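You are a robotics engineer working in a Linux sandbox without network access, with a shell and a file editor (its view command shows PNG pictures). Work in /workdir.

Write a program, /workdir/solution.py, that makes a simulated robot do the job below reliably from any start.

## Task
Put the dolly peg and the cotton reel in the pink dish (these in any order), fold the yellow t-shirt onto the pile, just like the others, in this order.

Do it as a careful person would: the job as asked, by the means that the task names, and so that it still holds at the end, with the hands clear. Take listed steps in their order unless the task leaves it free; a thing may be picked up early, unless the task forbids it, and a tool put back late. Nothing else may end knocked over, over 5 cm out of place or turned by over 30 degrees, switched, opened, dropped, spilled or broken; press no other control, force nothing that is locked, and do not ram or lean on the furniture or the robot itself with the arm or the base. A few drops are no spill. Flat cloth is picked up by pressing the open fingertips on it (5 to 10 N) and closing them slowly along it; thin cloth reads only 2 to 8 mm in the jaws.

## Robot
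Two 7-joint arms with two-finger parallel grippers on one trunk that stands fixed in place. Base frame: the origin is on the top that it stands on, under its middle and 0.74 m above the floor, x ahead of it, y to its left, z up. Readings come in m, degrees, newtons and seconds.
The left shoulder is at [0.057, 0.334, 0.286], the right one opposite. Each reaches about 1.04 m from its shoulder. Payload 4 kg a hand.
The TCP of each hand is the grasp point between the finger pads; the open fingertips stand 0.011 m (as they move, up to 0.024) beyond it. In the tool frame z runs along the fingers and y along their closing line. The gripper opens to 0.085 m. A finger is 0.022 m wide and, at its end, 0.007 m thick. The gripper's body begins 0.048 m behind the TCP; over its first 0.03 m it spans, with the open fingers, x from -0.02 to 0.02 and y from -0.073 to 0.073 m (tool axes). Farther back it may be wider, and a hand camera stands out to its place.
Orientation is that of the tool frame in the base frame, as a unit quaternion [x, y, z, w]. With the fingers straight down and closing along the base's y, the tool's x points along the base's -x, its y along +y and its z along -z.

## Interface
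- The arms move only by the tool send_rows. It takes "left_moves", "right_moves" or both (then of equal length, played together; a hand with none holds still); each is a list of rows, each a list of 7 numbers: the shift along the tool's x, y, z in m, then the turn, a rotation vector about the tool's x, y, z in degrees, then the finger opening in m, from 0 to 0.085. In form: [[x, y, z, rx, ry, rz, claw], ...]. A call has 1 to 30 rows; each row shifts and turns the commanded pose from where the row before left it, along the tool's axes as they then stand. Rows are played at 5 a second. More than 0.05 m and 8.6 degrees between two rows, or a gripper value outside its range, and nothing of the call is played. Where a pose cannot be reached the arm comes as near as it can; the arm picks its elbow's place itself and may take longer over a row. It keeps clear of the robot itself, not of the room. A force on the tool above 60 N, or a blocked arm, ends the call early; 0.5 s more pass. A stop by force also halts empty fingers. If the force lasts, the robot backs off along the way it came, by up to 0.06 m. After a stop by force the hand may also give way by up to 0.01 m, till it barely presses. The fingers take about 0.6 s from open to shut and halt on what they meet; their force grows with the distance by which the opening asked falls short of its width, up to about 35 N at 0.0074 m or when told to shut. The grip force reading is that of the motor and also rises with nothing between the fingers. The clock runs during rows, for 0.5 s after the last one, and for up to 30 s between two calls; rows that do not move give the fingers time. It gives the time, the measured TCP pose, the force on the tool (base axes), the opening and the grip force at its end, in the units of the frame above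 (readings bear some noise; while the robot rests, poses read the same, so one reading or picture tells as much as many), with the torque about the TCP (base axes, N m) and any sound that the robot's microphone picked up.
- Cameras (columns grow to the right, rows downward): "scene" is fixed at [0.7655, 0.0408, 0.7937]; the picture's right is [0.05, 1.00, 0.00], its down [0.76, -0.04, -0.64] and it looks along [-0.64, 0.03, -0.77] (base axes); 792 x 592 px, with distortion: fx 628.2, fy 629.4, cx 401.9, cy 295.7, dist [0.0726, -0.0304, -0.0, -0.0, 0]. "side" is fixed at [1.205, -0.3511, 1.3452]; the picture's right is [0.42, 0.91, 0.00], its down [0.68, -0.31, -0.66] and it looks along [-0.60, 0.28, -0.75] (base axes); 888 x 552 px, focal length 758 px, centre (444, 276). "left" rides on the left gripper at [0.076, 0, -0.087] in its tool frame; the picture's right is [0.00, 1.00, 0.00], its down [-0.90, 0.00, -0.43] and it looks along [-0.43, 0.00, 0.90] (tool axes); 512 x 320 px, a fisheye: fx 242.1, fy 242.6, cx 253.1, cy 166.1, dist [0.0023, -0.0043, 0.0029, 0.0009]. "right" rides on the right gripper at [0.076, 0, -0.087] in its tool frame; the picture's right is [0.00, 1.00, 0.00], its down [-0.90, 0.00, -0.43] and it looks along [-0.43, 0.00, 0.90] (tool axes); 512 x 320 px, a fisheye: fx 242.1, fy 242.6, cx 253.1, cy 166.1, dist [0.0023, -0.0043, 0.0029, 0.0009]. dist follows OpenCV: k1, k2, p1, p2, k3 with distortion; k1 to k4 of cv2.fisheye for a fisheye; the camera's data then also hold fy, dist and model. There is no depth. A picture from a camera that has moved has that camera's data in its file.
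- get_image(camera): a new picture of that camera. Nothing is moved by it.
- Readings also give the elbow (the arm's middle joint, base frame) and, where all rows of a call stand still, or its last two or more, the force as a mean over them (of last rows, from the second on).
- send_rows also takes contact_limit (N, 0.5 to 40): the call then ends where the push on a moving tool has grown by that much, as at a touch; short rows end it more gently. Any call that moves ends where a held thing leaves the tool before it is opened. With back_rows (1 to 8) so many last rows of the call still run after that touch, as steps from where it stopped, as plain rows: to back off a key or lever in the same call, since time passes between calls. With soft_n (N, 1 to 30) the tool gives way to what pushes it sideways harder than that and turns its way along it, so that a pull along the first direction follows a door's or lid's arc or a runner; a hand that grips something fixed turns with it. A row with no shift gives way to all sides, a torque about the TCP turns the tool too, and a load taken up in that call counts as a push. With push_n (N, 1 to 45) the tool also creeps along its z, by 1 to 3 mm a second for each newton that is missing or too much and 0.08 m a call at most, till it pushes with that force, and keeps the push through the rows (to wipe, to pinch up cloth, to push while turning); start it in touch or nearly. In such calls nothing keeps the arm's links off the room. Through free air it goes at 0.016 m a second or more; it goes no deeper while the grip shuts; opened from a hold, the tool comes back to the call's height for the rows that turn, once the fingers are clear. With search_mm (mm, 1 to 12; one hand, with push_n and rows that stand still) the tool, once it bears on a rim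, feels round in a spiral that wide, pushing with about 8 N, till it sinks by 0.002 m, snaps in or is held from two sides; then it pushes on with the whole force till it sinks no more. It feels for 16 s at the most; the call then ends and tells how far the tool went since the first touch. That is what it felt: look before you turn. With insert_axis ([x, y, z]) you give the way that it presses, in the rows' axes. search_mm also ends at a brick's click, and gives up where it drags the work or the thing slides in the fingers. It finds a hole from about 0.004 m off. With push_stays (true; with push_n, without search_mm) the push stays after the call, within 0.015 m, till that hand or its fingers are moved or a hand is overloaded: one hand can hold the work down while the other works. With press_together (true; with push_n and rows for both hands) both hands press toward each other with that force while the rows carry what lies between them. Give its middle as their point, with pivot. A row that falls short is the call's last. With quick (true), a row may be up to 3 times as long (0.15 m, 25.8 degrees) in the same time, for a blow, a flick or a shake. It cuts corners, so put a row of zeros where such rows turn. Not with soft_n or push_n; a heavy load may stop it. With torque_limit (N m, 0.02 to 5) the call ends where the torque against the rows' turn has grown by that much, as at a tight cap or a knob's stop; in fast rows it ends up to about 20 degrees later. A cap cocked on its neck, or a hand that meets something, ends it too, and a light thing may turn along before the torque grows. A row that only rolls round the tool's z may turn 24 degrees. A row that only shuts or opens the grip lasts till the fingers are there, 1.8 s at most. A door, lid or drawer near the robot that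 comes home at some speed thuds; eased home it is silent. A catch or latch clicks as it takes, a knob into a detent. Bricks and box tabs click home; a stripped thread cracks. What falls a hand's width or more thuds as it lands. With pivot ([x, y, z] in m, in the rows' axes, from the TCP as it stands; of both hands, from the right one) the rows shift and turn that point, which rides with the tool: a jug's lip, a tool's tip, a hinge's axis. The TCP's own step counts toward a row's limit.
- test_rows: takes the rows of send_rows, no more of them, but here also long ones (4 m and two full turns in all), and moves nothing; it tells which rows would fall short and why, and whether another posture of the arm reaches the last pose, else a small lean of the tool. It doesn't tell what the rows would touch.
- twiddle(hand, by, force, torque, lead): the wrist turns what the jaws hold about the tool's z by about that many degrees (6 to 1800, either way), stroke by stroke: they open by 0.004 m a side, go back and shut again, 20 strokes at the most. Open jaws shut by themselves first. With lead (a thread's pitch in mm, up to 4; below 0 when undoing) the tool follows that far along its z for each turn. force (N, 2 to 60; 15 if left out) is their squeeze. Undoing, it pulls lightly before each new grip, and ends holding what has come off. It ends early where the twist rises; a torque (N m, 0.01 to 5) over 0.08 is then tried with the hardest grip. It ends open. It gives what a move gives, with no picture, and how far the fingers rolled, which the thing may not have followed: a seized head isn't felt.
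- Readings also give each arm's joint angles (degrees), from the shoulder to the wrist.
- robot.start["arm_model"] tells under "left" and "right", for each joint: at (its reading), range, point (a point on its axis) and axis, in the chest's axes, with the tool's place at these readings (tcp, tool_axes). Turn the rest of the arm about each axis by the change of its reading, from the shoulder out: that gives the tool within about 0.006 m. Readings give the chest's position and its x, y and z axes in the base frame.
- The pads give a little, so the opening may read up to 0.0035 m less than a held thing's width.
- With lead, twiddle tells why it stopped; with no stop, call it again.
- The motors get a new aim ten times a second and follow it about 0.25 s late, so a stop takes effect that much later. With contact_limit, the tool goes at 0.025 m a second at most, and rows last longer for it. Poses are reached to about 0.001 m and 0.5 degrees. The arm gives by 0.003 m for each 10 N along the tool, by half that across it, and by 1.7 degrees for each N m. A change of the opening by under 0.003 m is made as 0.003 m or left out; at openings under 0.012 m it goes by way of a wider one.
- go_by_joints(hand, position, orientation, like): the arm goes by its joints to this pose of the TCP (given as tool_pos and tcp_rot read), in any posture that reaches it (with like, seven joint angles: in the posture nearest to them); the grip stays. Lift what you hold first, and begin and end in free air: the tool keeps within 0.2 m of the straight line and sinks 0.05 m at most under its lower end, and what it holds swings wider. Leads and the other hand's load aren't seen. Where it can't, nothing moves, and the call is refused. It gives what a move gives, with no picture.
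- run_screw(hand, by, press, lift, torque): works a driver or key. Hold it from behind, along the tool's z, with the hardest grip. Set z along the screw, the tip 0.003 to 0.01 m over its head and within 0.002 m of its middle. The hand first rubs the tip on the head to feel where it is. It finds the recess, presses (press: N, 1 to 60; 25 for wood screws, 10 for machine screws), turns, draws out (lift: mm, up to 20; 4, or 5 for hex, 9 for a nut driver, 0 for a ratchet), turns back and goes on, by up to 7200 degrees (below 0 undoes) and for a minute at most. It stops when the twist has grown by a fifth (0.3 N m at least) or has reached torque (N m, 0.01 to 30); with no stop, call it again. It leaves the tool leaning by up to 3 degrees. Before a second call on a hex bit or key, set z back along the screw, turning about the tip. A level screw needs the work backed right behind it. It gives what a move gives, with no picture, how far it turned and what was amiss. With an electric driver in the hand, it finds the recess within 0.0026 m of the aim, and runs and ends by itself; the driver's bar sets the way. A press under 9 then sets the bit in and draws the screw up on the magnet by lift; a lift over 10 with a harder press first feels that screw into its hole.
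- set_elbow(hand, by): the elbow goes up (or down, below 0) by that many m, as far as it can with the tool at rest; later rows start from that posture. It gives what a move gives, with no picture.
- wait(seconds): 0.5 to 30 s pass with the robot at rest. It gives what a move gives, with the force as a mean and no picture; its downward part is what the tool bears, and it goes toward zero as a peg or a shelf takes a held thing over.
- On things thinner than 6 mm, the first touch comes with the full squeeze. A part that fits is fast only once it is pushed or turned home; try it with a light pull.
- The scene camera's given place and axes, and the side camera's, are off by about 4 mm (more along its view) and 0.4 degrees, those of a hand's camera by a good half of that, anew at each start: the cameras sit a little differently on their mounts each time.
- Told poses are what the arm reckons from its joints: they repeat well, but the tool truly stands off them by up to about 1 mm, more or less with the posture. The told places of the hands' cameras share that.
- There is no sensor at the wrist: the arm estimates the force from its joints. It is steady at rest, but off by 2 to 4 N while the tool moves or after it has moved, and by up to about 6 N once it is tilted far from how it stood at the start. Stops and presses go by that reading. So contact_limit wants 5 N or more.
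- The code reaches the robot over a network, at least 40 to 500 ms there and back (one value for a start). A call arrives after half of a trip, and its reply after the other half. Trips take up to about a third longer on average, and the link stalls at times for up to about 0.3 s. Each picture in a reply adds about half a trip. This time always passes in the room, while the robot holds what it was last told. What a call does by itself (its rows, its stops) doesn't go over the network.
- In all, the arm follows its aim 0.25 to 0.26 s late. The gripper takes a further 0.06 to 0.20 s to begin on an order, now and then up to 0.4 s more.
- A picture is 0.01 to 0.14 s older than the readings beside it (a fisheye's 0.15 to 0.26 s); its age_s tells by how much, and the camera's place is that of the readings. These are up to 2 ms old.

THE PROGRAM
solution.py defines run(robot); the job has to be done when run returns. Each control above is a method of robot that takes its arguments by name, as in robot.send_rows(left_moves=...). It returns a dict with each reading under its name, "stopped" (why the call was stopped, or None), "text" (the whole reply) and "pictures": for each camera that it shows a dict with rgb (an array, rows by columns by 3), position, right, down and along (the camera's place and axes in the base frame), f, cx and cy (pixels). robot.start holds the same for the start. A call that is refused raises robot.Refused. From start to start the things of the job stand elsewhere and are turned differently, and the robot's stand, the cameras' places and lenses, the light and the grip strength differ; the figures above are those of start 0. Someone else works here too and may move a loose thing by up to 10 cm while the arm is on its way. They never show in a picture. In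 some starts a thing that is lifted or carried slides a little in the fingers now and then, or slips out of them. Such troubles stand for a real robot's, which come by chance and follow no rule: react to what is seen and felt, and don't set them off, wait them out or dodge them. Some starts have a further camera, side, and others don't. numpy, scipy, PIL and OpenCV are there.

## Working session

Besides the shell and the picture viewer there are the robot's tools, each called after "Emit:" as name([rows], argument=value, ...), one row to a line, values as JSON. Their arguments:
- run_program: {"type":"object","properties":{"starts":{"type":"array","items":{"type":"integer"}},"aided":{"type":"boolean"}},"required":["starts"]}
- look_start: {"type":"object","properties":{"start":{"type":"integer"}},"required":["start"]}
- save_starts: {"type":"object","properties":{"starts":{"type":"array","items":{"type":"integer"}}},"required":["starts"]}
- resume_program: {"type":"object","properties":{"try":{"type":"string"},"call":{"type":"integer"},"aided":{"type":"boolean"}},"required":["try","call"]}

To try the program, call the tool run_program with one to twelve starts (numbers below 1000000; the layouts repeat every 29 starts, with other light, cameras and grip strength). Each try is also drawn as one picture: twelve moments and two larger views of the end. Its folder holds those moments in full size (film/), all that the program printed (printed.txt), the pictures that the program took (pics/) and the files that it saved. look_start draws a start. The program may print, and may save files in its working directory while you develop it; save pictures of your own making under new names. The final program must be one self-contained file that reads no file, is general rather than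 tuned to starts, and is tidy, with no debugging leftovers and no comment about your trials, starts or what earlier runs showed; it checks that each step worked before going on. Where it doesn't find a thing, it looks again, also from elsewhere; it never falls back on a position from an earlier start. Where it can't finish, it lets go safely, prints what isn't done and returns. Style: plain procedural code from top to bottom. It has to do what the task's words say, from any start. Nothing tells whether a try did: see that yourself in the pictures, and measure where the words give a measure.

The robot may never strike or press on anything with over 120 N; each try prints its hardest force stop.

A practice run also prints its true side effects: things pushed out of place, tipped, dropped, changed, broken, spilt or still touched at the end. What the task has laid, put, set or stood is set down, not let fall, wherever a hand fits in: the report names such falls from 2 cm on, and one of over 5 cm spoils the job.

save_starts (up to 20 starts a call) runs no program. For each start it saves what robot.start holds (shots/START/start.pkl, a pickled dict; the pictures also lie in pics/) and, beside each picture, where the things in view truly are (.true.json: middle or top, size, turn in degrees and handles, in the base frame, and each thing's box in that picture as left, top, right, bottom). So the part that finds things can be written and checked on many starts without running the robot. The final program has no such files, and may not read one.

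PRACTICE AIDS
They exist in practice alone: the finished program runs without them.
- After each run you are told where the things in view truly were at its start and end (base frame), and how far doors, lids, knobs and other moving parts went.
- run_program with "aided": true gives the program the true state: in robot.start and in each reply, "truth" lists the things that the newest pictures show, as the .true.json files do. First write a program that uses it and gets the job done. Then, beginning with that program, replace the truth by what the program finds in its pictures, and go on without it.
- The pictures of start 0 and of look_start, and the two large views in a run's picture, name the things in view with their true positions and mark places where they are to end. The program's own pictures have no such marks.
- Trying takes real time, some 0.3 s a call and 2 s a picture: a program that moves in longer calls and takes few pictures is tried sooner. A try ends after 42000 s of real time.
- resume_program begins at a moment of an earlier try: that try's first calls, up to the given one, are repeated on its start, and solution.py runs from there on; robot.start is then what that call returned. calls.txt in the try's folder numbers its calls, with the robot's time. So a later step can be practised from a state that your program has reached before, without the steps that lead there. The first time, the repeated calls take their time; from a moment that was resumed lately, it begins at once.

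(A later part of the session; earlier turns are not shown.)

```bash
cd /workdir; sed -n 1,420p sol/4_cloth.py
```

```text
# ---------------------------------------------------------------- handling cloth

PINCH, WIDE_PINCH = 0.04, 0.062  # openings with which the fingertips are pressed on the cloth
SLOWLY, AT_ONCE = np.array([1, 0.75, 0.5, 0]), np.array([1, 0])  # how they shut from there
TIME_ALLOWED = 950  # no new attempt at spreading the shirt begins after so many seconds
AFRESH = 300  # about how long it takes to spread a folded shirt out again


def settle(choices, extras):
    """For each hand the least strained of its poses, given the other's; and their cost."""
    poses = {hand: easiest(hand, choices[hand], raised(rest_pose(OTHER[hand]), 9), extras)[0] for hand in choices}
    costs = {}
    for hand in [*choices] * 2:
        poses[hand], costs[hand] = easiest(hand, choices[hand], poses[OTHER[hand]], extras)
    return poses, sum(costs.values())


def plan_pair(spots, heading, routes, orders, skews=(0,), splay=0, tilt=(0, 0)):
    """Cost and poses for both hands to pinch two spots, and their ways from there.

    A route lists places, each with the hand's turn by then. The two pinches are turned apart by
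    the splay and each may be askew by one of the skews (degrees), which the hand undoes as it
    rises. A tilt makes one fingertip bear first.
    """
    skew, pitch = (grid.ravel() for grid in np.meshgrid(np.radians(skews), PITCHES))
    starts = []
    for hands in orders:
        for flips in ((0, 0), (0, 1), (1, 0), (1, 1)):
            choices, square = {}, {}
            for hand, spot, flip, apart in zip(hands, spots, flips, np.radians([-splay, splay])):
                outward = bearing(spot[:2] - SHOULDER[hand][:2])
                roll = wrap(heading - outward, np.pi)
                square[hand] = outward + roll - flip * np.pi * np.sign(roll)
                headings = square[hand] + apart + skew
                ahead, closing = unit(headings).T, unit(headings + np.pi / 2).T
                lean = pitch[:, None] * ahead + np.linalg.norm(tilt) * np.sign(closing @ tilt)[:, None] * closing
                choices[hand] = np.c_[np.tile(spot, (len(skew), 1)), headings, lean]
            takes, cost = settle(choices, 0.8 * skew ** 2)
            ways = {hand: np.array(route) for hand, route in zip(hands, routes)}
            for hand, way in ways.items():
                risen = np.minimum(np.maximum.accumulate(way[:, 2]) / 0.2, 1)
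                way[:, 3] += takes[hand][3] + risen * (square[hand] - takes[hand][3])
            starts.append((cost + 0.02 * sum((takes[hand][3] - now[hand][3]) ** 2 for hand in hands), takes, ways))
    best = (np.inf,)
    for cost, takes, ways in sorted(starts, key=lambda entry: entry[0]):
        if cost < best[0]:
            tracks = plan({hand: [(target, None) for target in way] for hand, way in ways.items()}, takes)
            cost += max(sum(strain(hand, tracks[hand][k, :6], tracks[OTHER[hand]][k, :6])[0] for hand in HANDS)
                        for k in range(len(tracks["left"])))
            cost += 0.3 * sum((tracks[hand][-1, 4:6] ** 2).sum() for hand in HANDS)
            best = min(best, (cost, takes, ways), key=lambda entry: entry[0])
    log('pair %.2f' % best[0], *[f'{h} {best[1][h]} -> {best[2][h][-1]}' for h in best[1]])
    return best


def out_of_way(hand, points):
    """A pose for a free hand, near its rest pose but well to the side of some points."""
    poses = np.array([rest_pose(hand) + [x, SIDE[hand] * y, 0, SIDE[hand] * y, 0, 0]
                      for x in (-0.04, 0, 0.08) for y in np.arange(0, 0.5, 0.04)])
    gaps = poses[:, None, :2] - np.array(points)
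    gaps = np.hypot(0.5 * gaps[..., 0], np.maximum(SIDE[hand] * gaps[..., 1], 0)).min(axis=1)
    wish = 20 * np.maximum(0.38 - gaps, 0) ** 2 + 0.3 * np.linalg.norm(poses - rest_pose(hand), axis=1)
    return easiest(hand, poses, raised(rest_pose(OTHER[hand]), 9), wish)[0]


def backed(pose, height):
    """A pose drawn back along its fingers to a height."""
    axis = rotation(pose).apply([0, 0, 1])[0]
    return np.r_[pose[:3] + axis * (height - pose[2]) / axis[2], pose[3:]]


def holding(hands):
    return all(now["grip"][hand] == 0 and width_in(hand) > 0.001 for hand in hands)


def press_and_shut(robot, poses, opening, steps):
    """Press the open fingertips on the cloth and shut them in steps; gives the poses that caught none."""
    move(robot, {hand: [(at_height(now[hand], max(now[hand][2], 0.04)), None), (raised(pose, 0.085), opening),
                        (raised(pose, 0.011 * np.linalg.norm(pose[4:])), opening)] for hand, pose in poses.items()})
    set_grip(robot, {hand: opening * steps for hand in poses}, push_n=8)
    return {hand: pose for hand, pose in poses.items() if width_in(hand) < 0.0015}


def pinch(robot, poses, opening=PINCH):
    """Pinch flat cloth, farther in after a miss; true if all these hands have some."""
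    for _ in range(3):
        poses = {hand: pose + [*(0.012 * unit(bearing(now["cloth"] - pose[:2]))), 0, 0, 0, 0]
                 for hand, pose in press_and_shut(robot, poses, opening, SLOWLY).items()}
        if not poses:
            return True
    return False


def pinch_corner(robot, hand, spot, outward, height):
    """Pinch loose cloth, from other sides, deeper and farther in after a miss; true if the hand has some."""
    lowest = 0.006
    if gap_to(now["pile"], PACKET_SIZE, spot) < 0:
        height, lowest = PILE_TOP + 0.009, PILE_TOP + lowest
    for turn, inset, deeper, steps in ((0, 0, 0, AT_ONCE), (70, 0.008, 0.005, SLOWLY), (-55, 0.022, 0.009, SLOWLY)):
        point = [*(spot - inset * unit(outward)), max(height - deeper, lowest)]
        poses = level_poses(point, outward + np.radians(turn + np.arange(-24, 25, 12)))
        if not press_and_shut(robot, {hand: easiest(hand, poses)[0]}, PINCH, steps):
            return True
    return False


def let_go(robot, hands, sweep=(0, 0)):
    """Open the fingers where they are, brush them along by a sweep and draw them back."""
    set_grip(robot, {hand: [0.03] for hand in hands})
    swept = {hand: now[hand] + [*sweep, 0, 0, 0, 0] for hand in HANDS}
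    swept = {hand: eased(hand, swept[hand], swept[OTHER[hand]]) for hand in hands}
    clear = {hand: backed(pose, pose[2] + 0.04) for hand, pose in swept.items()}
    move(robot, {hand: [(swept[hand], None), (clear[hand], None), (raised(clear[hand], 0.07), None)] for hand in hands})


def carry(robot, ways, pace=0.045):
    """Take held cloth along ways of bare targets; true if it is still held at their ends."""
    held = [hand for hand in ways if holding([hand])]
    move(robot, {hand: [(target, None) for target in way] for hand, way in ways.items()}, pace)
    return not now["reply"]["stopped"] and holding(held)


def lay_down(robot, ways, pace, sweep):
    """Carry cloth to the ends of the ways and let go, brushing the pinched edge onward."""
    onward = unit(bearing(sum(way[-1] - way[-2] for way in ways.values())))
    if not carry(robot, ways, pace):
        return False
    show(robot, 'down')
    let_go(robot, HANDS, sweep * onward)
    return True


def put_down(robot):
    """After a mishap, trail whatever is still held onto the table and let go of it."""
    held = [hand for hand in HANDS if holding([hand])]
    x, y = now["work"]
    if any(now[hand][2] > 0.1 for hand in held):
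        ys = {hand: np.clip(now[hand][1], y - 0.2, y + 0.2) for hand in held}
        carry(robot, {hand: [at_height(now[hand][:3], 0.56), [x + 0.17, ys[hand], 0.56], [x + 0.17, ys[hand], 0.42],
                             [x - 0.09, ys[hand], 0.03]] for hand in held})
    low = [hand for hand in HANDS if hand in held or now[hand][2] < 0.1]
    if low:
        let_go(robot, low)


# ---------------------------------------------------------------- seeing the shirt

# Half the flat shirt, across from its middle and down from its shoulders.
HALF = np.array([(0, 0.018), (0.05, 0), (0.146, 0.022), (0.255, 0.076), (0.215, 0.166), (0.15, 0.14), (0.15, 0.42)])
FOLD = 0.09  # the side folds lie this far from the middle
ONE_SIDE_FOLDED = np.r_[[(-0.05, 0)], HALF, [(0.1, 0.42), (-FOLD, 0.42), (-FOLD, 0.008)]]
HUNG_BY_SLEEVES = np.array([(0.23, 0), (0.22, 0.045), (0.155, 0.075), (0.155, 0.32)])


def cloth_in(pictures, centre, height=0.005):
    """The view from above around a centre, pieced from pictures, and the shirt's mask in it."""
    view = from_above(pictures[0], centre, 0.44, height, 0.002)
    for picture in pictures[1:]:
        more, missing = from_above(picture, centre, 0.44, height, 0.002), ~view["seen"]
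        for key in ("rgb", "hsv", "known", "seen"):
            view[key][missing] = more[key][missing]
    parts = blobs(view, grown(view, grown(view, coloured(view, "yellow"), -0.004), 0.004), 0.004)
    mask = np.zeros(view["known"].shape, np.uint8)
    for part in parts:
        printed = coloured(view, "blue") & (cv2.fillConvexPoly(0 * mask, cv2.convexHull(rim_of(part)), 1) > 0)
        part |= grown(view, grown(view, part | printed, 0.004), -0.004) & grown(view, printed, 0.008)
        cv2.drawContours(mask, [rim_of(part)], 0, 1, -1)
    if parts:
        now["cloth"] = view["xy"][parts[0]].mean(axis=0)
    return view, mask > 0


def rim_of(mask):
    return max(cv2.findContours(mask.astype(np.uint8), cv2.RETR_EXTERNAL, cv2.CHAIN_APPROX_NONE)[0], key=len)


def look_over(robot, centre, height, level=0.005):
    """The view from above and the shirt's mask, from as many places as it takes to show all of it."""
    pictures, aim = [], np.array(centre)
    for _ in range(3):
        hand = nearest_hand(aim)
        aside = out_of_way(OTHER[hand], [aim])
        travel(robot, {hand: look_pose(hand, aim, height, aside)[0], OTHER[hand]: aside})
        pictures.append(take_picture(robot, hand))
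        view, mask = cloth_in(pictures, centre, level)
        cuts = blobs(view, grown(view, mask, 0.008) & ~view["seen"], 0.00006)
        if not cuts:
            break
        aim = (aim + view["xy"][cuts[0]].mean(axis=0)) / 2
    return view, mask


def corner_of(view, mask, direction, inset):
    """A spot just inside the mask's farthest point in a direction, and the corner's direction."""
    points = view["xy"][mask]
    tip = points[np.argmax(points @ direction)]
    outward = bearing(tip - points[np.linalg.norm(points - tip, axis=1) < 0.045].mean(axis=0))
    return tip - inset * unit(outward), outward


def farthest_corner(view, mask, start):
    points = view["xy"][mask] - start
    return corner_of(view, mask, unit(bearing(points[np.argmax(np.linalg.norm(points, axis=1))])), 0.019)


def notch_of(view, mask):
    """A spot just inside the deepest notch of a heap, where its layers part."""
    outline = rim_of(mask)
    hull = cv2.convexHull(outline)
    column, row = max(outline[:, 0], key=lambda point: cv2.pointPolygonTest(hull, point.astype(float), True))
    outward = bearing(view["xy"][row, column] - view["xy"][mask].mean(axis=0))
    return view["xy"][row, column] - V["notch"] * unit(outward), outward


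def side_spots(view, mask, frame, far, corners):
    """The spots to pinch the sleeve and the hem corner that are expected at two places, or None."""
    spots = []
    for corner, direction, reach, inset in zip(corners, ((0.94, -0.34), (0.6, 0.8)), (0.09, 0.15), (0.026, 0.022)):
        close = mask & (np.linalg.norm(view["xy"] - place(frame, corner * far), axis=-1) < reach)
        close &= view["xy"][..., 0] < now["table"][1][0] - 0.006
        if not close.any():
            return None
        spots.append(corner_of(view, close, place((0, frame[1]), direction * far), inset)[0])
    return np.array(spots) if np.linalg.norm(spots[0] - spots[1]) > 0.21 else None


def find_side(view, mask, near):
    """How well the shirt's far side lies spread out, its frame and the spots to pinch its sleeve and hem; or None.

    The collar is looked for on the left if near is 1, and on the right if it is -1.
    """
    coarse = {key: value if key == "cell" else value[::2, ::2] for key, value in view.items()}
    coarse["cell"] *= 2
    far = np.array([-near, 1])
    outline = np.insert(ONE_SIDE_FOLDED, 7, (0.15, 0.3), axis=0) * far
    frame, _ = match(coarse, mask[::2, ::2], outline, np.radians(np.arange(-78, 79, 6) - near * 90), 8)
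    frame, fit = match(view, mask, outline, frame[1] + np.radians(np.arange(-4, 4.1, 1)), 8)
    armpit = painted(view, place(frame, np.array([(0.16, 0.155), (0.21, 0.178), (0.16, 0.3)]) * far))
    covered = (armpit & mask).sum() / max(armpit.sum(), 1)
    spots = side_spots(view, mask, frame, far, HALF[[3, 6]])
    if spots is not None: show(robot0(), 'side %d %.2f %.2f %.3f' % (near, fit, covered, np.linalg.norm(spots[0] - spots[1])), view, mask, place(frame, ONE_SIDE_FOLDED * far), spots, cam=near == 1)
    return None if spots is None or fit < (0.535 if covered < 0.25 else 0.6) else (fit, near, frame, spots)


def find_hung_by_sleeves(view, mask, near):
    """The frame of a shirt that was laid down by both sleeves, and the spots to pinch one side (None if it was not)."""
    outline = np.r_[HUNG_BY_SLEEVES, HUNG_BY_SLEEVES[::-1] * [-1, 1]]
    frame, fit = match(view, mask, outline, np.radians(np.arange(-15, 16, 3)))
    spots = side_spots(view, mask, frame, np.array([-near, 1]), HUNG_BY_SLEEVES[[0, 3]])
    if fit > 0.75: show(robot0(), 'tee %.2f' % fit, view, mask, place(frame, outline), spots, cam=False)
    return frame, spots if fit > V["tee"] else None


def find_laid(view, mask, near):
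    """The frame of a shirt, as told by its folded side, and the length of that side."""
    far, points = np.array([-near, 1]), view["xy"][mask]
    frame = (points.mean(axis=0), -near * np.pi / 2)
    for _ in range(2):
        across, along = (local(frame, points) * far).T
        ends = np.percentile(along[across <= np.percentile(across, 25)], [0.5, 99.5])
        marks = np.linspace(ends[0] + 0.04, ends[1] - 0.04, 16)
        edge = np.polyfit(marks, [across[np.abs(along - mark) < 0.004].min(initial=1) for mark in marks], 1)
        collar, hem = place(frame, np.c_[np.polyval(edge, ends) + FOLD, ends] * far)
        frame = (collar, bearing(hem - collar))
    return frame, ends[1] - ends[0]


def print_shows(view, mask, frame, size):
    """Whether some of the print on the shirt's chest shows within a rectangle."""
    red, _, blue = np.moveaxis(view["rgb"], -1, 0)
    log('print', (mask & view["known"] & (blue > 0.7 * red) & (gap_to(frame, size, view["xy"]) < 0)).sum())
    return (mask & view["known"] & (blue > 0.7 * red) & (gap_to(frame, size, view["xy"]) < 0)).sum() > 8


# ---------------------------------------------------------------- spreading the shirt

def choose_work_place():
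    """Keep where the shirt's middle will lie, and the hands for its collar end and its hem."""
    low, high = now["table"]
    side = np.sign(now["pile"][0][1] - (low[1] + high[1]) / 2)
    y = side * min(0.02, (side * place(now["pile"], rectangle(PILE_SIZE))[:, 1]).min() - 0.255)
    if abs(y) > 0.2:
        y = np.sign(y) * max(abs(y), 0.36)  # the near sleeve has to pass the arm's base
    now["work"] = np.array([np.clip(high[0] - 0.258, 0.21 if abs(y) < 0.08 else 0.25, 0.27), y])
    now["hands"] = HANDS if y > -0.2 else HANDS[::-1]


def hang_and_lay(ends, length, swing=False):
    """Routes that hang the shirt up, that long, in front of the table and draw it inward, to two places.

    A swing inward and out again lets a tucked flap fall open first.
    """
    front = now["table"][1][0]
    out = min(front + 0.1, now["room"][1][0] - 0.07)
    low = length + 0.04 if out < front + 0.05 else 0.3
    steps = [(front - 0.12, 0.56), (out, 0.56)] + [(x, max(low, 0.42)) for x in (out, 0.25, out) if swing] + [(out, low)]
    routes = []
    for x, y in ends:
        drop = x - ends[:, 0].min()
        routes.append([[ahead, y, height - drop] for ahead, height in steps]
                      + [[0.4 * out + 0.6 * ends[:, 0].min() + 0.7 * drop, y, 0.2 - 0.7 * drop], [x, y, 0.02]])
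    return routes


def trail(robot, spot, outward, height):
    """Hang the shirt from a spot and trail its end on the table; gives its far corner, or None."""
    (first, second), (x, y) = now["hands"], now["work"]
    side = SIDE[first]
    start, end = np.array([[x + 0.08, y - side * 0.22], [x + 0.08, y + side * 0.28]])
    aside = out_of_way(second, [spot, start])
    travel(robot, {first: at_height(now[first], max(now[first][2], 0.2)), second: aside})
    way = [[*spot, 0.15], [*(0.6 * spot + 0.4 * start), 0.42], [*start, 0.56], [*end, 0.2]]
    if not (pinch_corner(robot, first, spot, outward, height) and carry(robot, {first: way})):
        return None
    view, mask = cloth_in([look_at(robot, second, start + [0, side * 0.19], 0.4)], now["work"], 0.01)
    mask &= side * (end[1] - view["xy"][..., 1]) > 0.05
    if mask.any(): show(robot, 'trail %.3f' % np.linalg.norm(farthest_corner(view, mask, now[first][:2])[0] - now[first][:2]), view, mask, spots=[farthest_corner(view, mask, now[first][:2])[0], now[first][:2]])
    return farthest_corner(view, mask, now[first][:2]) if mask.any() else None


def draw_out(robot, spot, outward, height):
    """Trail the shirt from one far corner after another till it lies long; take both its ends and lay it down."""
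    (first, second), (x, y) = now["hands"], now["work"]
    for wanted in (0.3, 0.28, 0.26, 0):
        corner = trail(robot, spot, outward, height)
        if corner is None:
            return
        (spot, outward), height = corner, 0.01
        if np.linalg.norm(spot - now[first][:2]) > wanted:
            break
        carry(robot, {first: [[x + 0.08, y + SIDE[first] * 0.2, 0.03]]})
        let_go(robot, [first])
    if pinch_corner(robot, second, spot, outward, 0.008):
        span = min(np.linalg.norm(now[first][:2] - now[second][:2]) + 0.3 * now[first][2] - 0.02, 0.45)
        routes = hang_and_lay(np.array([[max(x - 0.09, 0.15), y + SIDE[hand] * span / 2] for hand in HANDS]), 0.32)
        carry(robot, {hand: [raised(now[hand][:3], 0.09), *route] for hand, route in zip(HANDS, routes)})


def fold_over(frame, sign, grips):
    """Routes that lay a side of the shirt over its middle, for fingertips at two places on it."""
    return [[[*place(frame, [sign * (FOLD + 0.005), along]), max(0.9 * (across - FOLD), 0.01) + 0.008],
             [*place(frame, [sign * (2 * FOLD - across), along]), 0.018]] for across, along in grips]


def lay_flat(robot, frame, spots, swing):
    """Hang the shirt by a sleeve and a hem corner, lay it flat the other way up and fold that side in."""
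    near, (x, y) = SIDE[now["hands"][0]], now["work"]
    grips = np.array([V["sleeve"], V["hem"]])
    goal = (np.array([x, y + near * 0.21]), -near * np.pi / 2)
    turn = wrap(goal[1] - frame[1])
    routes = [[[*spot, 0.1, 0]] + [[*point, turn] for point in lay + fold] for spot, lay, fold in
              zip(spots, hang_and_lay(place(goal, grips * [near, 1]), 0.46, swing), fold_over(goal, near, grips))]
    _, takes, ways = plan_pair(np.c_[spots, [0.008] * 2], frame[1], routes, [now["hands"]])
    log('grips', grips.ravel(), 'goal', goal, 'spots', np.ravel(spots))
    if pinch(robot, takes) and carry(robot, {hand: way[:-4] for hand, way in ways.items()}):
        if carry(robot, {hand: way[-4:-2] for hand, way in ways.items()}):
            show(robot, 'laid')
            return lay_down(robot, {hand: way[-2:] for hand, way in ways.items()}, 0.03, V["sweep1"])
    return False


def spread(robot, view, mask, laid):
    """Take the next step that brings a crumpled shirt nearer to lying flat; true if that was to lay it flat."""
    central = abs(now["work"][1]) < 0.15  # there the shirt may lie either way round
    near, middle = SIDE[now["hands"][0]], view["xy"][mask].mean(axis=0)
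    corner, outward = farthest_corner(view, mask, middle)
    if np.linalg.norm(corner - middle) < 0.13:
        draw_out(robot, *notch_of(view, mask), 0.018)
        return False
    sides = [side for side in (find_side(view, mask, way) for way in (1, -1)) if side]
    if sides:
        _, way, frame, spots = max(sides, key=lambda side: side[0])
        same_hem_corner = laid and np.linalg.norm(spots[1] - now["work"] + [0.06, near * 0.2]) < 0.045
        if same_hem_corner or way != near and not central:
            corner, outward, spots = spots[0], bearing(spots[0] - middle), None
        else:
            now["hands"] = HANDS[::int(way)]
    else:
        frame, spots = find_hung_by_sleeves(view, mask, near if central else -near)
    if spots is None:
        draw_out(robot, corner, outward, 0.009)
        return False
    return lay_flat(robot, frame, spots, swing=V["swing"])


# ---------------------------------------------------------------- folding

def time_left(needed=0):
    return now["reply"]["time"] + needed < TIME_ALLOWED


def fold_far_side(robot, frame, spots, excess):
    """Draw the shirt outward by its open side and fold that in, abreast of the other fold."""
    far = -SIDE[now["hands"][0]]
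    grips = np.array([(V["far"][0] + excess / 2, 0.085), (V["far"][1], 0.404)])
    shift = max(min(now["table"][1][0] - 0.17, 0.33) - place(frame, [0, 0.21])[0], 0.03)
    goal = (frame[0] + [shift, 0], frame[1])
    routes = [[[*point, 0] for point in ([*spot, 0.018], [*place(goal, grip * [far, 1]), 0.018], *fold)]
              for spot, grip, fold in zip(spots, grips, fold_over(goal, far, grips))]
    _, takes, ways = plan_pair(np.c_[spots, [0.008] * 2], frame[1], routes, [now["hands"]])
    now["shirt"] = (place(goal, [0, 0.21]), goal[1])
    return pinch(robot, takes) and lay_down(robot, ways, 0.035, V["sweep1"])


def fold_sides(robot, view, mask):
    """Spread the shirt face down, as often as it takes, and fold both its sides in."""
    laid, ease = False, 0
    while mask.any() and time_left() and not any(holding([hand]) for hand in HANDS):
        near, spots = SIDE[now["hands"][0]], None
        if laid:
            frame, length = find_laid(view, mask, near)
            fit = overlap(view, mask, place(frame, ONE_SIDE_FOLDED * [-near, 1]))
            spots = side_spots(view, mask, frame, np.array([-near, 1]), HALF[[3, 6]]) if fit > 0.66 else None
            show(robot, 'near %.2f %.3f' % (fit, length), view, mask, place(frame, ONE_SIDE_FOLDED * [-near, 1]), spots)
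        if spots is None:
            laid = spread(robot, view, mask, laid)
        else:
            excess = np.linalg.norm(spots[0] - frame[0]) - 0.245
```

```bash
cd /workdir; sed -n 420,570p sol/4_cloth.py; cat sol/9_run.py; cat sol/dev.py; cat sol/variants.py; cat sol/build.sh
```

```text
            excess = np.linalg.norm(spots[0] - frame[0]) - 0.245
            face_up = print_shows(view, mask, (place(frame, [0, 0.18]), frame[1]), (0.15, 0.16))
            log('LOOK whole %.2f/%.2f up %d L %.3f excess %.3f' % (fit, V["whole"] - ease, face_up, length, excess), (local(frame, spots) * [-near, 1]).ravel(), np.degrees(frame[1]))
            if face_up or fit < V["whole"] - ease or length < 0.39 or abs(excess + 0.002) > 0.016 + 0.2 * ease:
                ease = min(ease + 0.01, 0.05)
                laid = lay_flat(robot, frame, spots, swing=V["swing"] and fit < 0.8)
            elif fold_far_side(robot, frame, spots, excess):
                return True
            else:
                laid = False
        put_down(robot)
        view, mask = look_over(robot, now["work"] + [0.06, 0], 0.52)
    return False


def measure(view, mask, like):
    """Frame at the middle of a folded shirt, turned about like another, its size and how square it is."""
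    points = view["xy"][mask]
    angle = like[1] + wrap(box_of(points)[0][1] - like[1], np.pi / 2)
    low, high = np.percentile(local((0, angle), points), [0.5, 99.5], axis=0)
    return (place((0, angle), (low + high) / 2), angle), high - low, len(points) * view["cell"] ** 2 / np.prod(high - low)


def look_at_folded(robot, height, level, lengths):
    """The points and the size of the partly folded shirt if it is square and of such a length, else None."""
    view, mask = look_over(robot, now["shirt"][0], height, level)
    if not mask.any():
        return None
    now["shirt"], size, fill = measure(view, mask, now["shirt"])
    show(robot, 'folded %.3f %.3f %.2f' % (*size, fill), view, mask, place(now["shirt"], rectangle(size)))
    square = fill > V["fill"] and 0.15 < size[0] < V["wide"] or not time_left(AFRESH)
    return (view["xy"][mask], size) if square and lengths[0] < size[1] < lengths[1] else None


def midline(points, box, length):
    """The frame of a strip, set along the middle between its edges."""
    across, along = local(box, points).T
    marks = np.linspace(-0.4, 0.4, 17) * length
    cuts = [across[np.abs(along - mark) < 0.004] for mark in marks]
    slope, offset = np.polyfit(marks, [(cut.min(initial=0) + cut.max(initial=0)) / 2 for cut in cuts], 1)
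    return place(box, [offset, 0]), box[1] - slope


def fold_in_half(robot):
    """Draw the strip within reach of both hands and lay its hem just short of its collar end."""
    for _ in range(3):
        strip = look_at_folded(robot, 0.5, 0.008, (0.37, 0.46))
        if strip is None:
            return False
        length = strip[1][1]
        box = midline(strip[0], now["shirt"], length)
        log('midline', local(now["shirt"], box[0]), np.degrees(box[1] - now["shirt"][1]))
        across, along = local(box, strip[0]).T
        sides = np.percentile(across[np.abs(along - length / 2 + 0.03) < 0.015], [1, 99]) + [V["hemin"], -V["hemin"]]
        spots = np.array([(side, along[np.abs(across - side) < 0.012].max() - 0.024) for side in sides])
        aside, pull = abs(place(box, [0, -length / 2])[1]), 0
        while aside - pull > 0.335 or aside - pull > V["aside"] and gap_to(
                now["pile"], PACKET_SIZE, place(box, [(side, pull + 0.03) for side in (-0.09, 0, 0.09)])).min() > 0.015:
            pull += 0.01
        crease = (spots[:, 1].mean() - length / 2 + V["short"]) / 2
        log('hem spots', spots.ravel(), 'pull', pull)
        routes = []
        for spot in spots:
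            start = spot + [0, pull]
            goal = np.array([np.clip(spot[0], -V["hemspan"], V["hemspan"]), pull + 2 * crease - spot[1]])
            route = [(*spot, 0.075), (*start, 0.075)] if pull else [(*(spot - [0, 0.01]), 0.025)]
            route += [(*(start + share * (goal - start)), height)
                      for share, height in ((0.25, 0.12), (0.5, 0.155), (0.75, 0.115), (1, 0.024))]
            routes.append([[*place(box, step[:2]), step[2], 0] for step in route])
        _, takes, ways = plan_pair(np.c_[place(box, spots), [0.01] * 2], box[1] + np.pi / 2, routes,
                                   [HANDS, HANDS[::-1]], (-30, -15, 0, 15, 30))
        if pinch(robot, takes) and lay_down(robot, ways, 0.035, V["sweep2"]):
            now["shirt"] = (place(box, [0, pull - length / 4]), box[1])
            return True
        put_down(robot)
    return False


def routes_to_pile(box, length, spots):
    """Routes that lift the folded shirt by two spots at its collar end and draw it onto the pile, collar up."""
    pile, grip = now["pile"], spots[:, 1].mean()
    hang = length / 2 - grip - WIDE_PINCH / 2
    turn, top = wrap(pile[1] + np.pi - box[1]), PILE_TOP + hang + 0.07
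    # A step: the place between the hands, its height, their turn, and how far the shirt has tipped over.
    steps = [(place(box, [0, grip + along]), height, 0, tip) for along, height, tip in ((0.03, 0.05, 15), (0.075, 0.085, 35))]
    begin, first, last = place(box, [0, length / 2 - 0.02]), PACKET_SIZE[1] / 2 + 0.03, length / 2 - hang + V["back"]
    steps += [(begin + share * (place(pile, [0, first]) - begin), top, turn * min(1.5 * share, 1), 90)
              for share in np.linspace(0, 1, 7)]
    steps += [(place(pile, [0, first + share * (last - first)]), PILE_TOP + V["endz"] + rise * (hang - 0.025), turn, tip)
              for share, rise, tip in ((0, 1, 90), (0.37, 0.85, 115), (0.68, 0.55, 140), (0.9, 0.17, 165), (1, 0, 180))]
    return np.array([[[*place((point, box[1] + by), [across, deeper * np.cos(np.radians(tip))]),
                       height - deeper * np.sin(np.radians(tip)), by] for point, height, by, tip in steps]
                     for across, deeper in spots - [0, grip]])


def as_they_hang(spots, takes):
    """Where the pinched spots seem to lie on the hanging shirt, which swings aside as the hands lean."""
    downs = [(rotation(now[hand]) * rotation(take).inv()).apply([0, 0, -1])[0] for hand, take in takes.items()]
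    swing = np.mean(downs, axis=0)[:2] @ unit(now["pile"][1] + np.pi / 2)
    log('shift', swing)
    return spots + swing * np.c_[[-0.012] * 2, 0.23 * spots[:, 0]]


def put_on_pile(robot):
    """Pinch both halves at the corners of the collar end and lay the shirt on the pile."""
    for grip, inset, splay, tilt in V["grips"]:
        packet = look_at_folded(robot, 0.42, 0.015, (0.175, 0.26))
        if packet is None:
            return False
        box, (width, length) = now["shirt"], packet[1]
        across, along = local(box, packet[0]).T
        sides = np.percentile(across[along < 0.05 - length / 2], [1, 99]) + [inset, -inset]
        spots = np.array([(side, along[np.abs(across - side) < 0.01].min() + grip) for side in sides])
        log('spots', spots.ravel(), width, length)
        _, takes, ways = plan_pair(np.c_[place(box, spots), [0.012] * 2], box[1] + np.pi / 2, routes_to_pile(box, length, spots),
                                   [HANDS, HANDS[::-1]], range(-30, 31, 10), splay, tilt * unit(box[1]))
        if pinch(robot, takes, WIDE_PINCH) and carry(robot, {hand: way[:2] for hand, way in ways.items()}, 0.03):
            view, mask = cloth_in([take_picture(robot, hand) for hand in HANDS], box[0])
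            bare = ((place(box, [0, 0.025 - length / 2]), box[1]), (width, 0.04))
            under = view["known"] & (gap_to(*bare, view["xy"]) < 0)
            show(robot, 'lifted %d %d' % ((mask & under).sum(), under.sum()), view, mask, place(bare[0], rectangle(bare[1])))
            if (mask & under).sum() <= V["left"] * under.sum():
                if not carry(robot, {hand: way[2:-5] for hand, way in ways.items()}, 0.035):
                    return False
                show(robot, 'over')
                for way, route in zip(ways.values(), routes_to_pile(box, length, as_they_hang(spots, takes))):
                    way[:, :3] = route[:, :3]
                return lay_down(robot, {hand: way[-5:] for hand, way in ways.items()}, 0.025, V["sweep3"])
            lay_down(robot, {hand: [way[0][:3], at_height(takes[hand], 0.024)[:3]] for hand, way in ways.items()}, 0.03, 0.02)
        put_down(robot)
    return False


def lies_neatly(robot):
    """Whether the shirt lies on the pile with its print up, square, and edge on edge with the others."""
    view, mask = look_over(robot, now["pile"][0], 0.42, PILE_TOP + 0.012)
    if not mask.any():
        return False
    ends = np.percentile(local(now["pile"], view["xy"][mask]), [0.3, 99.7], axis=0)
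    over = ends * [[-1], [1]] - np.array(PACKET_SIZE) / 2
    box, size, fill = measure(view, mask, now["pile"])
    show(robot, 'end %.3f %.3f %.2f' % (*size, fill), view, mask, place(now['pile'], rectangle(PACKET_SIZE)))
    log('END', over.ravel(), np.degrees(box[1] - now['pile'][1]))
    off = max(np.abs(over).max(), np.abs(size - PACKET_SIZE).max())
    return print_shows(view, mask, box, size - 0.03) and fill > 0.85 and off < V["off"]


# ---------------------------------------------------------------- the job

def begin(robot):
    now.clear()
    now.update({"grip": {hand: 0.085 for hand in HANDS}, "gain": {}, "pictures": [], "last seen": {}, "dish stood": [],
                "table": (np.array([-0.16, -0.4]), np.array([0.5, 0.4])),
                "room": (np.array([-0.2, -0.44]), np.array([0.6, 0.44]))})
    note(robot.start)


def find_shirt(robot):
    """The view from above and the mask of the shirt, wherever and however it lies, or None."""
    frame = find(robot, "shirt")
    return frame and look_over(robot, frame[0], 0.42, 0.02)


def fold_shirt(robot):
    """Fold the shirt onto the pile, starting over till it lies there neatly."""
    while time_left():
        now["pile"] = now.get("pile") or find_pile(robot)
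        seen = find_shirt(robot)
        if now["pile"] is None or seen is None:
            return False
        choose_work_place()
        log('pile', now['pile'][0], np.degrees(now['pile'][1]), 'work', now['work'])
        stood = len(now["dish stood"])
        zone = ((now["work"] + [0.03, 0], np.pi / 2), (0.6, 0.5))
        for _ in range(2):
            make_room(robot, zone, seen[0]["xy"][seen[1]][::20])
        if gap_to(*zone, place(now["dish"], rectangle(DISH_SIZE))).min() < -0.03:
            return False
        if len(now["dish stood"]) > stood:
            seen = find_shirt(robot) or seen
        if fold_sides(robot, *seen) and fold_in_half(robot):
            bring_dish_back(robot, place(now["shirt"], np.mgrid[-0.1:0.11:0.02, -0.12:0.13:0.02].reshape(2, -1).T))
            now["pile"] = find_pile(robot) or now["pile"]
            if put_on_pile(robot):
                neat = lies_neatly(robot)
                log('NEAT', neat)
                if neat or not time_left(AFRESH):
                    return neat
        log('AGAIN')
        put_down(robot)
        rest(robot, HANDS)
        now["pictures"] = [take_picture(robot, hand) for hand in HANDS] + now["pictures"][2:]
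    return False


def run(robot):
    begin(robot)
    survey(robot)
    log('table', now['table'], now['room'])
    undone = []
    for name in ("reel", "peg"):
        if not put_in_dish(robot, name):
            undone.append(f"the {name} is not in the dish")
    if undone or not fold_shirt(robot):
        undone.append("the t-shirt is not folded onto the pile")
    if "dish" in now and not bring_dish_back(robot):
        undone.append("the dish is not back in its place")
    rest(robot, HANDS)
    print("Not done: " + "; ".join(undone) if undone else "Done.")


import time as _time, json as _json, traceback as _tb
np.set_printoptions(precision=3, suppress=True, linewidth=220)
_T0 = _time.time()
def log(*a):
    with open('log.txt', 'a') as f: print(*a, file=f)
def _truth(r):
    t = r.get('truth')
    return t if isinstance(t, list) else (t or {}).get('things', [])
class Spy:
    def __init__(s, robot): s.r = robot; s.start = robot.start; s.Refused = robot.Refused; s.n = 0; s.truth = {t['name']: t for t in _truth(robot.start)}
    def __getattr__(s, name):
        def call(**kw):
            import inspect
            who = '/'.join(f.function for f in inspect.stack(0)[1:5] if f.function not in ('move', 'set_grip', '<listcomp>', 'run', '_run'))
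            s.n += 1
            if _time.time() - _T0 > V.get('limit', 7000): raise TimeoutError
            try: r = getattr(s.r, name)(**kw)
            except s.Refused as e: log(s.n, name, who, 'REFUSED', e); raise
            for t in _truth(r): s.truth[t['name']] = t
            if V.get('dz') and 'left_tool_pos' in r:
                r = dict(r)
                for h in HANDS: r[h + '_tool_pos'] = [round(a - b, 4) for a, b in zip(r[h + '_tool_pos'], (0, 0, V['dz']))]
            opts = {k: (len(v) if k.endswith('moves') else v) for k, v in kw.items() if k not in ('position', 'orientation', 'like')}
            line = f"{s.n} t={r.get('time', 0):.1f} real={_time.time() - _T0:.0f} {who} {opts}"
            if name == 'get_image':
                with open('state_%03d.json' % s.n, 'w') as f: _json.dump({'poses': {h: now[h].tolist() for h in HANDS}, 'open': {h: width_in(h) for h in HANDS}, 'gain': {h: g.tolist() for h, g in now['gain'].items()}, 'table': np.array(now['table']).tolist(), 'truth': _truth(r), 'who': who}, f)
            elif 'left_tool_pos' in r:
                for h in HANDS:
                    if h + '_moves' in kw or kw.get('hand') == h:
                        line += f"\n      {h[0]} {r[h + '_tool_pos']} F{r[h + '_force']} o{r[h + '_opening']} g{r[h + '_finger_force']} q{[round(q) for q in r[h + '_joint angles']]}"
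                if r['stopped']: line += '\n      STOP ' + str(r['stopped'])
                for l in r['text'].split('\n'):
                    if l and not l.startswith(('time', 'left_', 'right_', 'chest', 'truth')) and 'joints allow' not in l: line += '\n      # ' + l[:300]
            log(line)
            return r
        return call
_run = run
def run(robot):
    global SPY
    SPY = Spy(robot)
    try: _run(SPY)
    except Exception:
        log(_tb.format_exc()); print(_tb.format_exc()[-300:])
import os as _os
try: START = int(_os.getcwd().split('start')[-1])
except ValueError: START = 0
V = dict(aside=0.15, notch=0.02, tee=0.85, sleeve=(0.204, 0.085), swing=True, hem=(0.115, 0.41), far=(0.211, 0.118), whole=0.89, wide=0.208, fill=0.84, sweep1=0.025, sweep2=0.05, sweep3=0.05, hemin=0.017, hemspan=0.072, short=0.065, grips=((0.027, 0.02, 27, 0.18), (0.022, 0.017, 35, 0.22), (0.024, 0.02, 10, 0.12)), left=0.15, back=-0.01, endz=0.02, off=0.025, limit=40000)
if _os.path.exists('/workdir/sol/variants.py'): exec(open('/workdir/sol/variants.py').read())
_shown = [0]
def robot0(): return SPY
def show(robot, tag, view=None, mask=None, outline=None, spots=None, cam=True):
    _shown[0] += 1; name = 'v%02d_%s' % (_shown[0], tag.split()[0])
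    if view is not None:
        im = view['rgb'][..., ::-1].copy(); im[~view['known']] //= 2
        im[cv2.Canny(mask.astype('u1') * 255, 1, 2) > 0] = (255, 0, 0)
        if outline is not None: cv2.polylines(im, [((outline - view['xy'][0, 0]) / view['cell'])[:, ::-1].astype('i4')], True, (0, 0, 255), 1)
        for p in ([] if spots is None else spots): cv2.circle(im, tuple(int(v) for v in ((p - view['xy'][0, 0]) / view['cell'])[::-1]), 4, (255, 0, 255), -1)
        cv2.putText(im, tag, (4, im.shape[0] - 8), 0, .55, (0, 0, 255), 2); cv2.imwrite(name + '_top.png', im)
    if cam:
        spot = np.r_[now['pile'][0] if tag[:3] in ('end', 'ove', 'pus') or tag == 'down' and now['left'][2] > 0.045 else now['work'] + [0.08, 0], 0.1]; best = None
        for cam in ('scene', 'side'):
            c = robot.start['pictures'].get(cam)
            if c:
                d = spot - c['position']; z = d @ c['along']; h, w = c['rgb'].shape[:2]
                room = min((w / 2 - abs(d @ c['right']) / z * c['f']), (h / 2 - abs(d @ c['down']) / z * c['f'])) * z / c['f']
                score = min(room, .33) - .02 * z
                if best is None or score > best[0]: best = (score, cam)
        p = robot.get_image(camera=best[1])['pictures'][best[1]]; cv2.imwrite(name + '_cam.png', p['rgb'][..., ::-1])
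    t = SPY.truth.get('yellow t-shirt', {})
    log('SHOW', tag, {k: t.get(k) for k in ('centre', 'own_corners', 'neck', 'lies_open', 'top_z')})

_plan = plan
def plan(ways, start=None):
    if start: return _plan(ways, start)
    tr = _plan(ways); n = len(next(iter(tr.values())))
    for h in tr:
        c = [strain(h, tr[h][k, :6], tr[OTHER[h]][k, :6] if OTHER[h] in tr else None)[0] for k in range(n)]
        if max(c) > 0.8: log('   STRAIN', h, np.round(max(c), 2), int(np.argmax(c)), '/', n, tr[h][np.argmax(c), :6])
    return tr

V.update(limit=17000)
_s = [39, 40, 32, 30, 303, 60, 33, 37, 44, 51, 55, 43]
_k = _s.index(START) if START in _s else 0
V.update(sweep1=(0.025, 0.045)[_k % 2])
cd /workdir/sol; cat [1-9]_*.py > /workdir/tmp/clean.py; cat /workdir/tmp/clean.py dev.py > /workdir/solution.py; python -c "import ast;ast.parse(open('/workdir/solution.py').read())"
```

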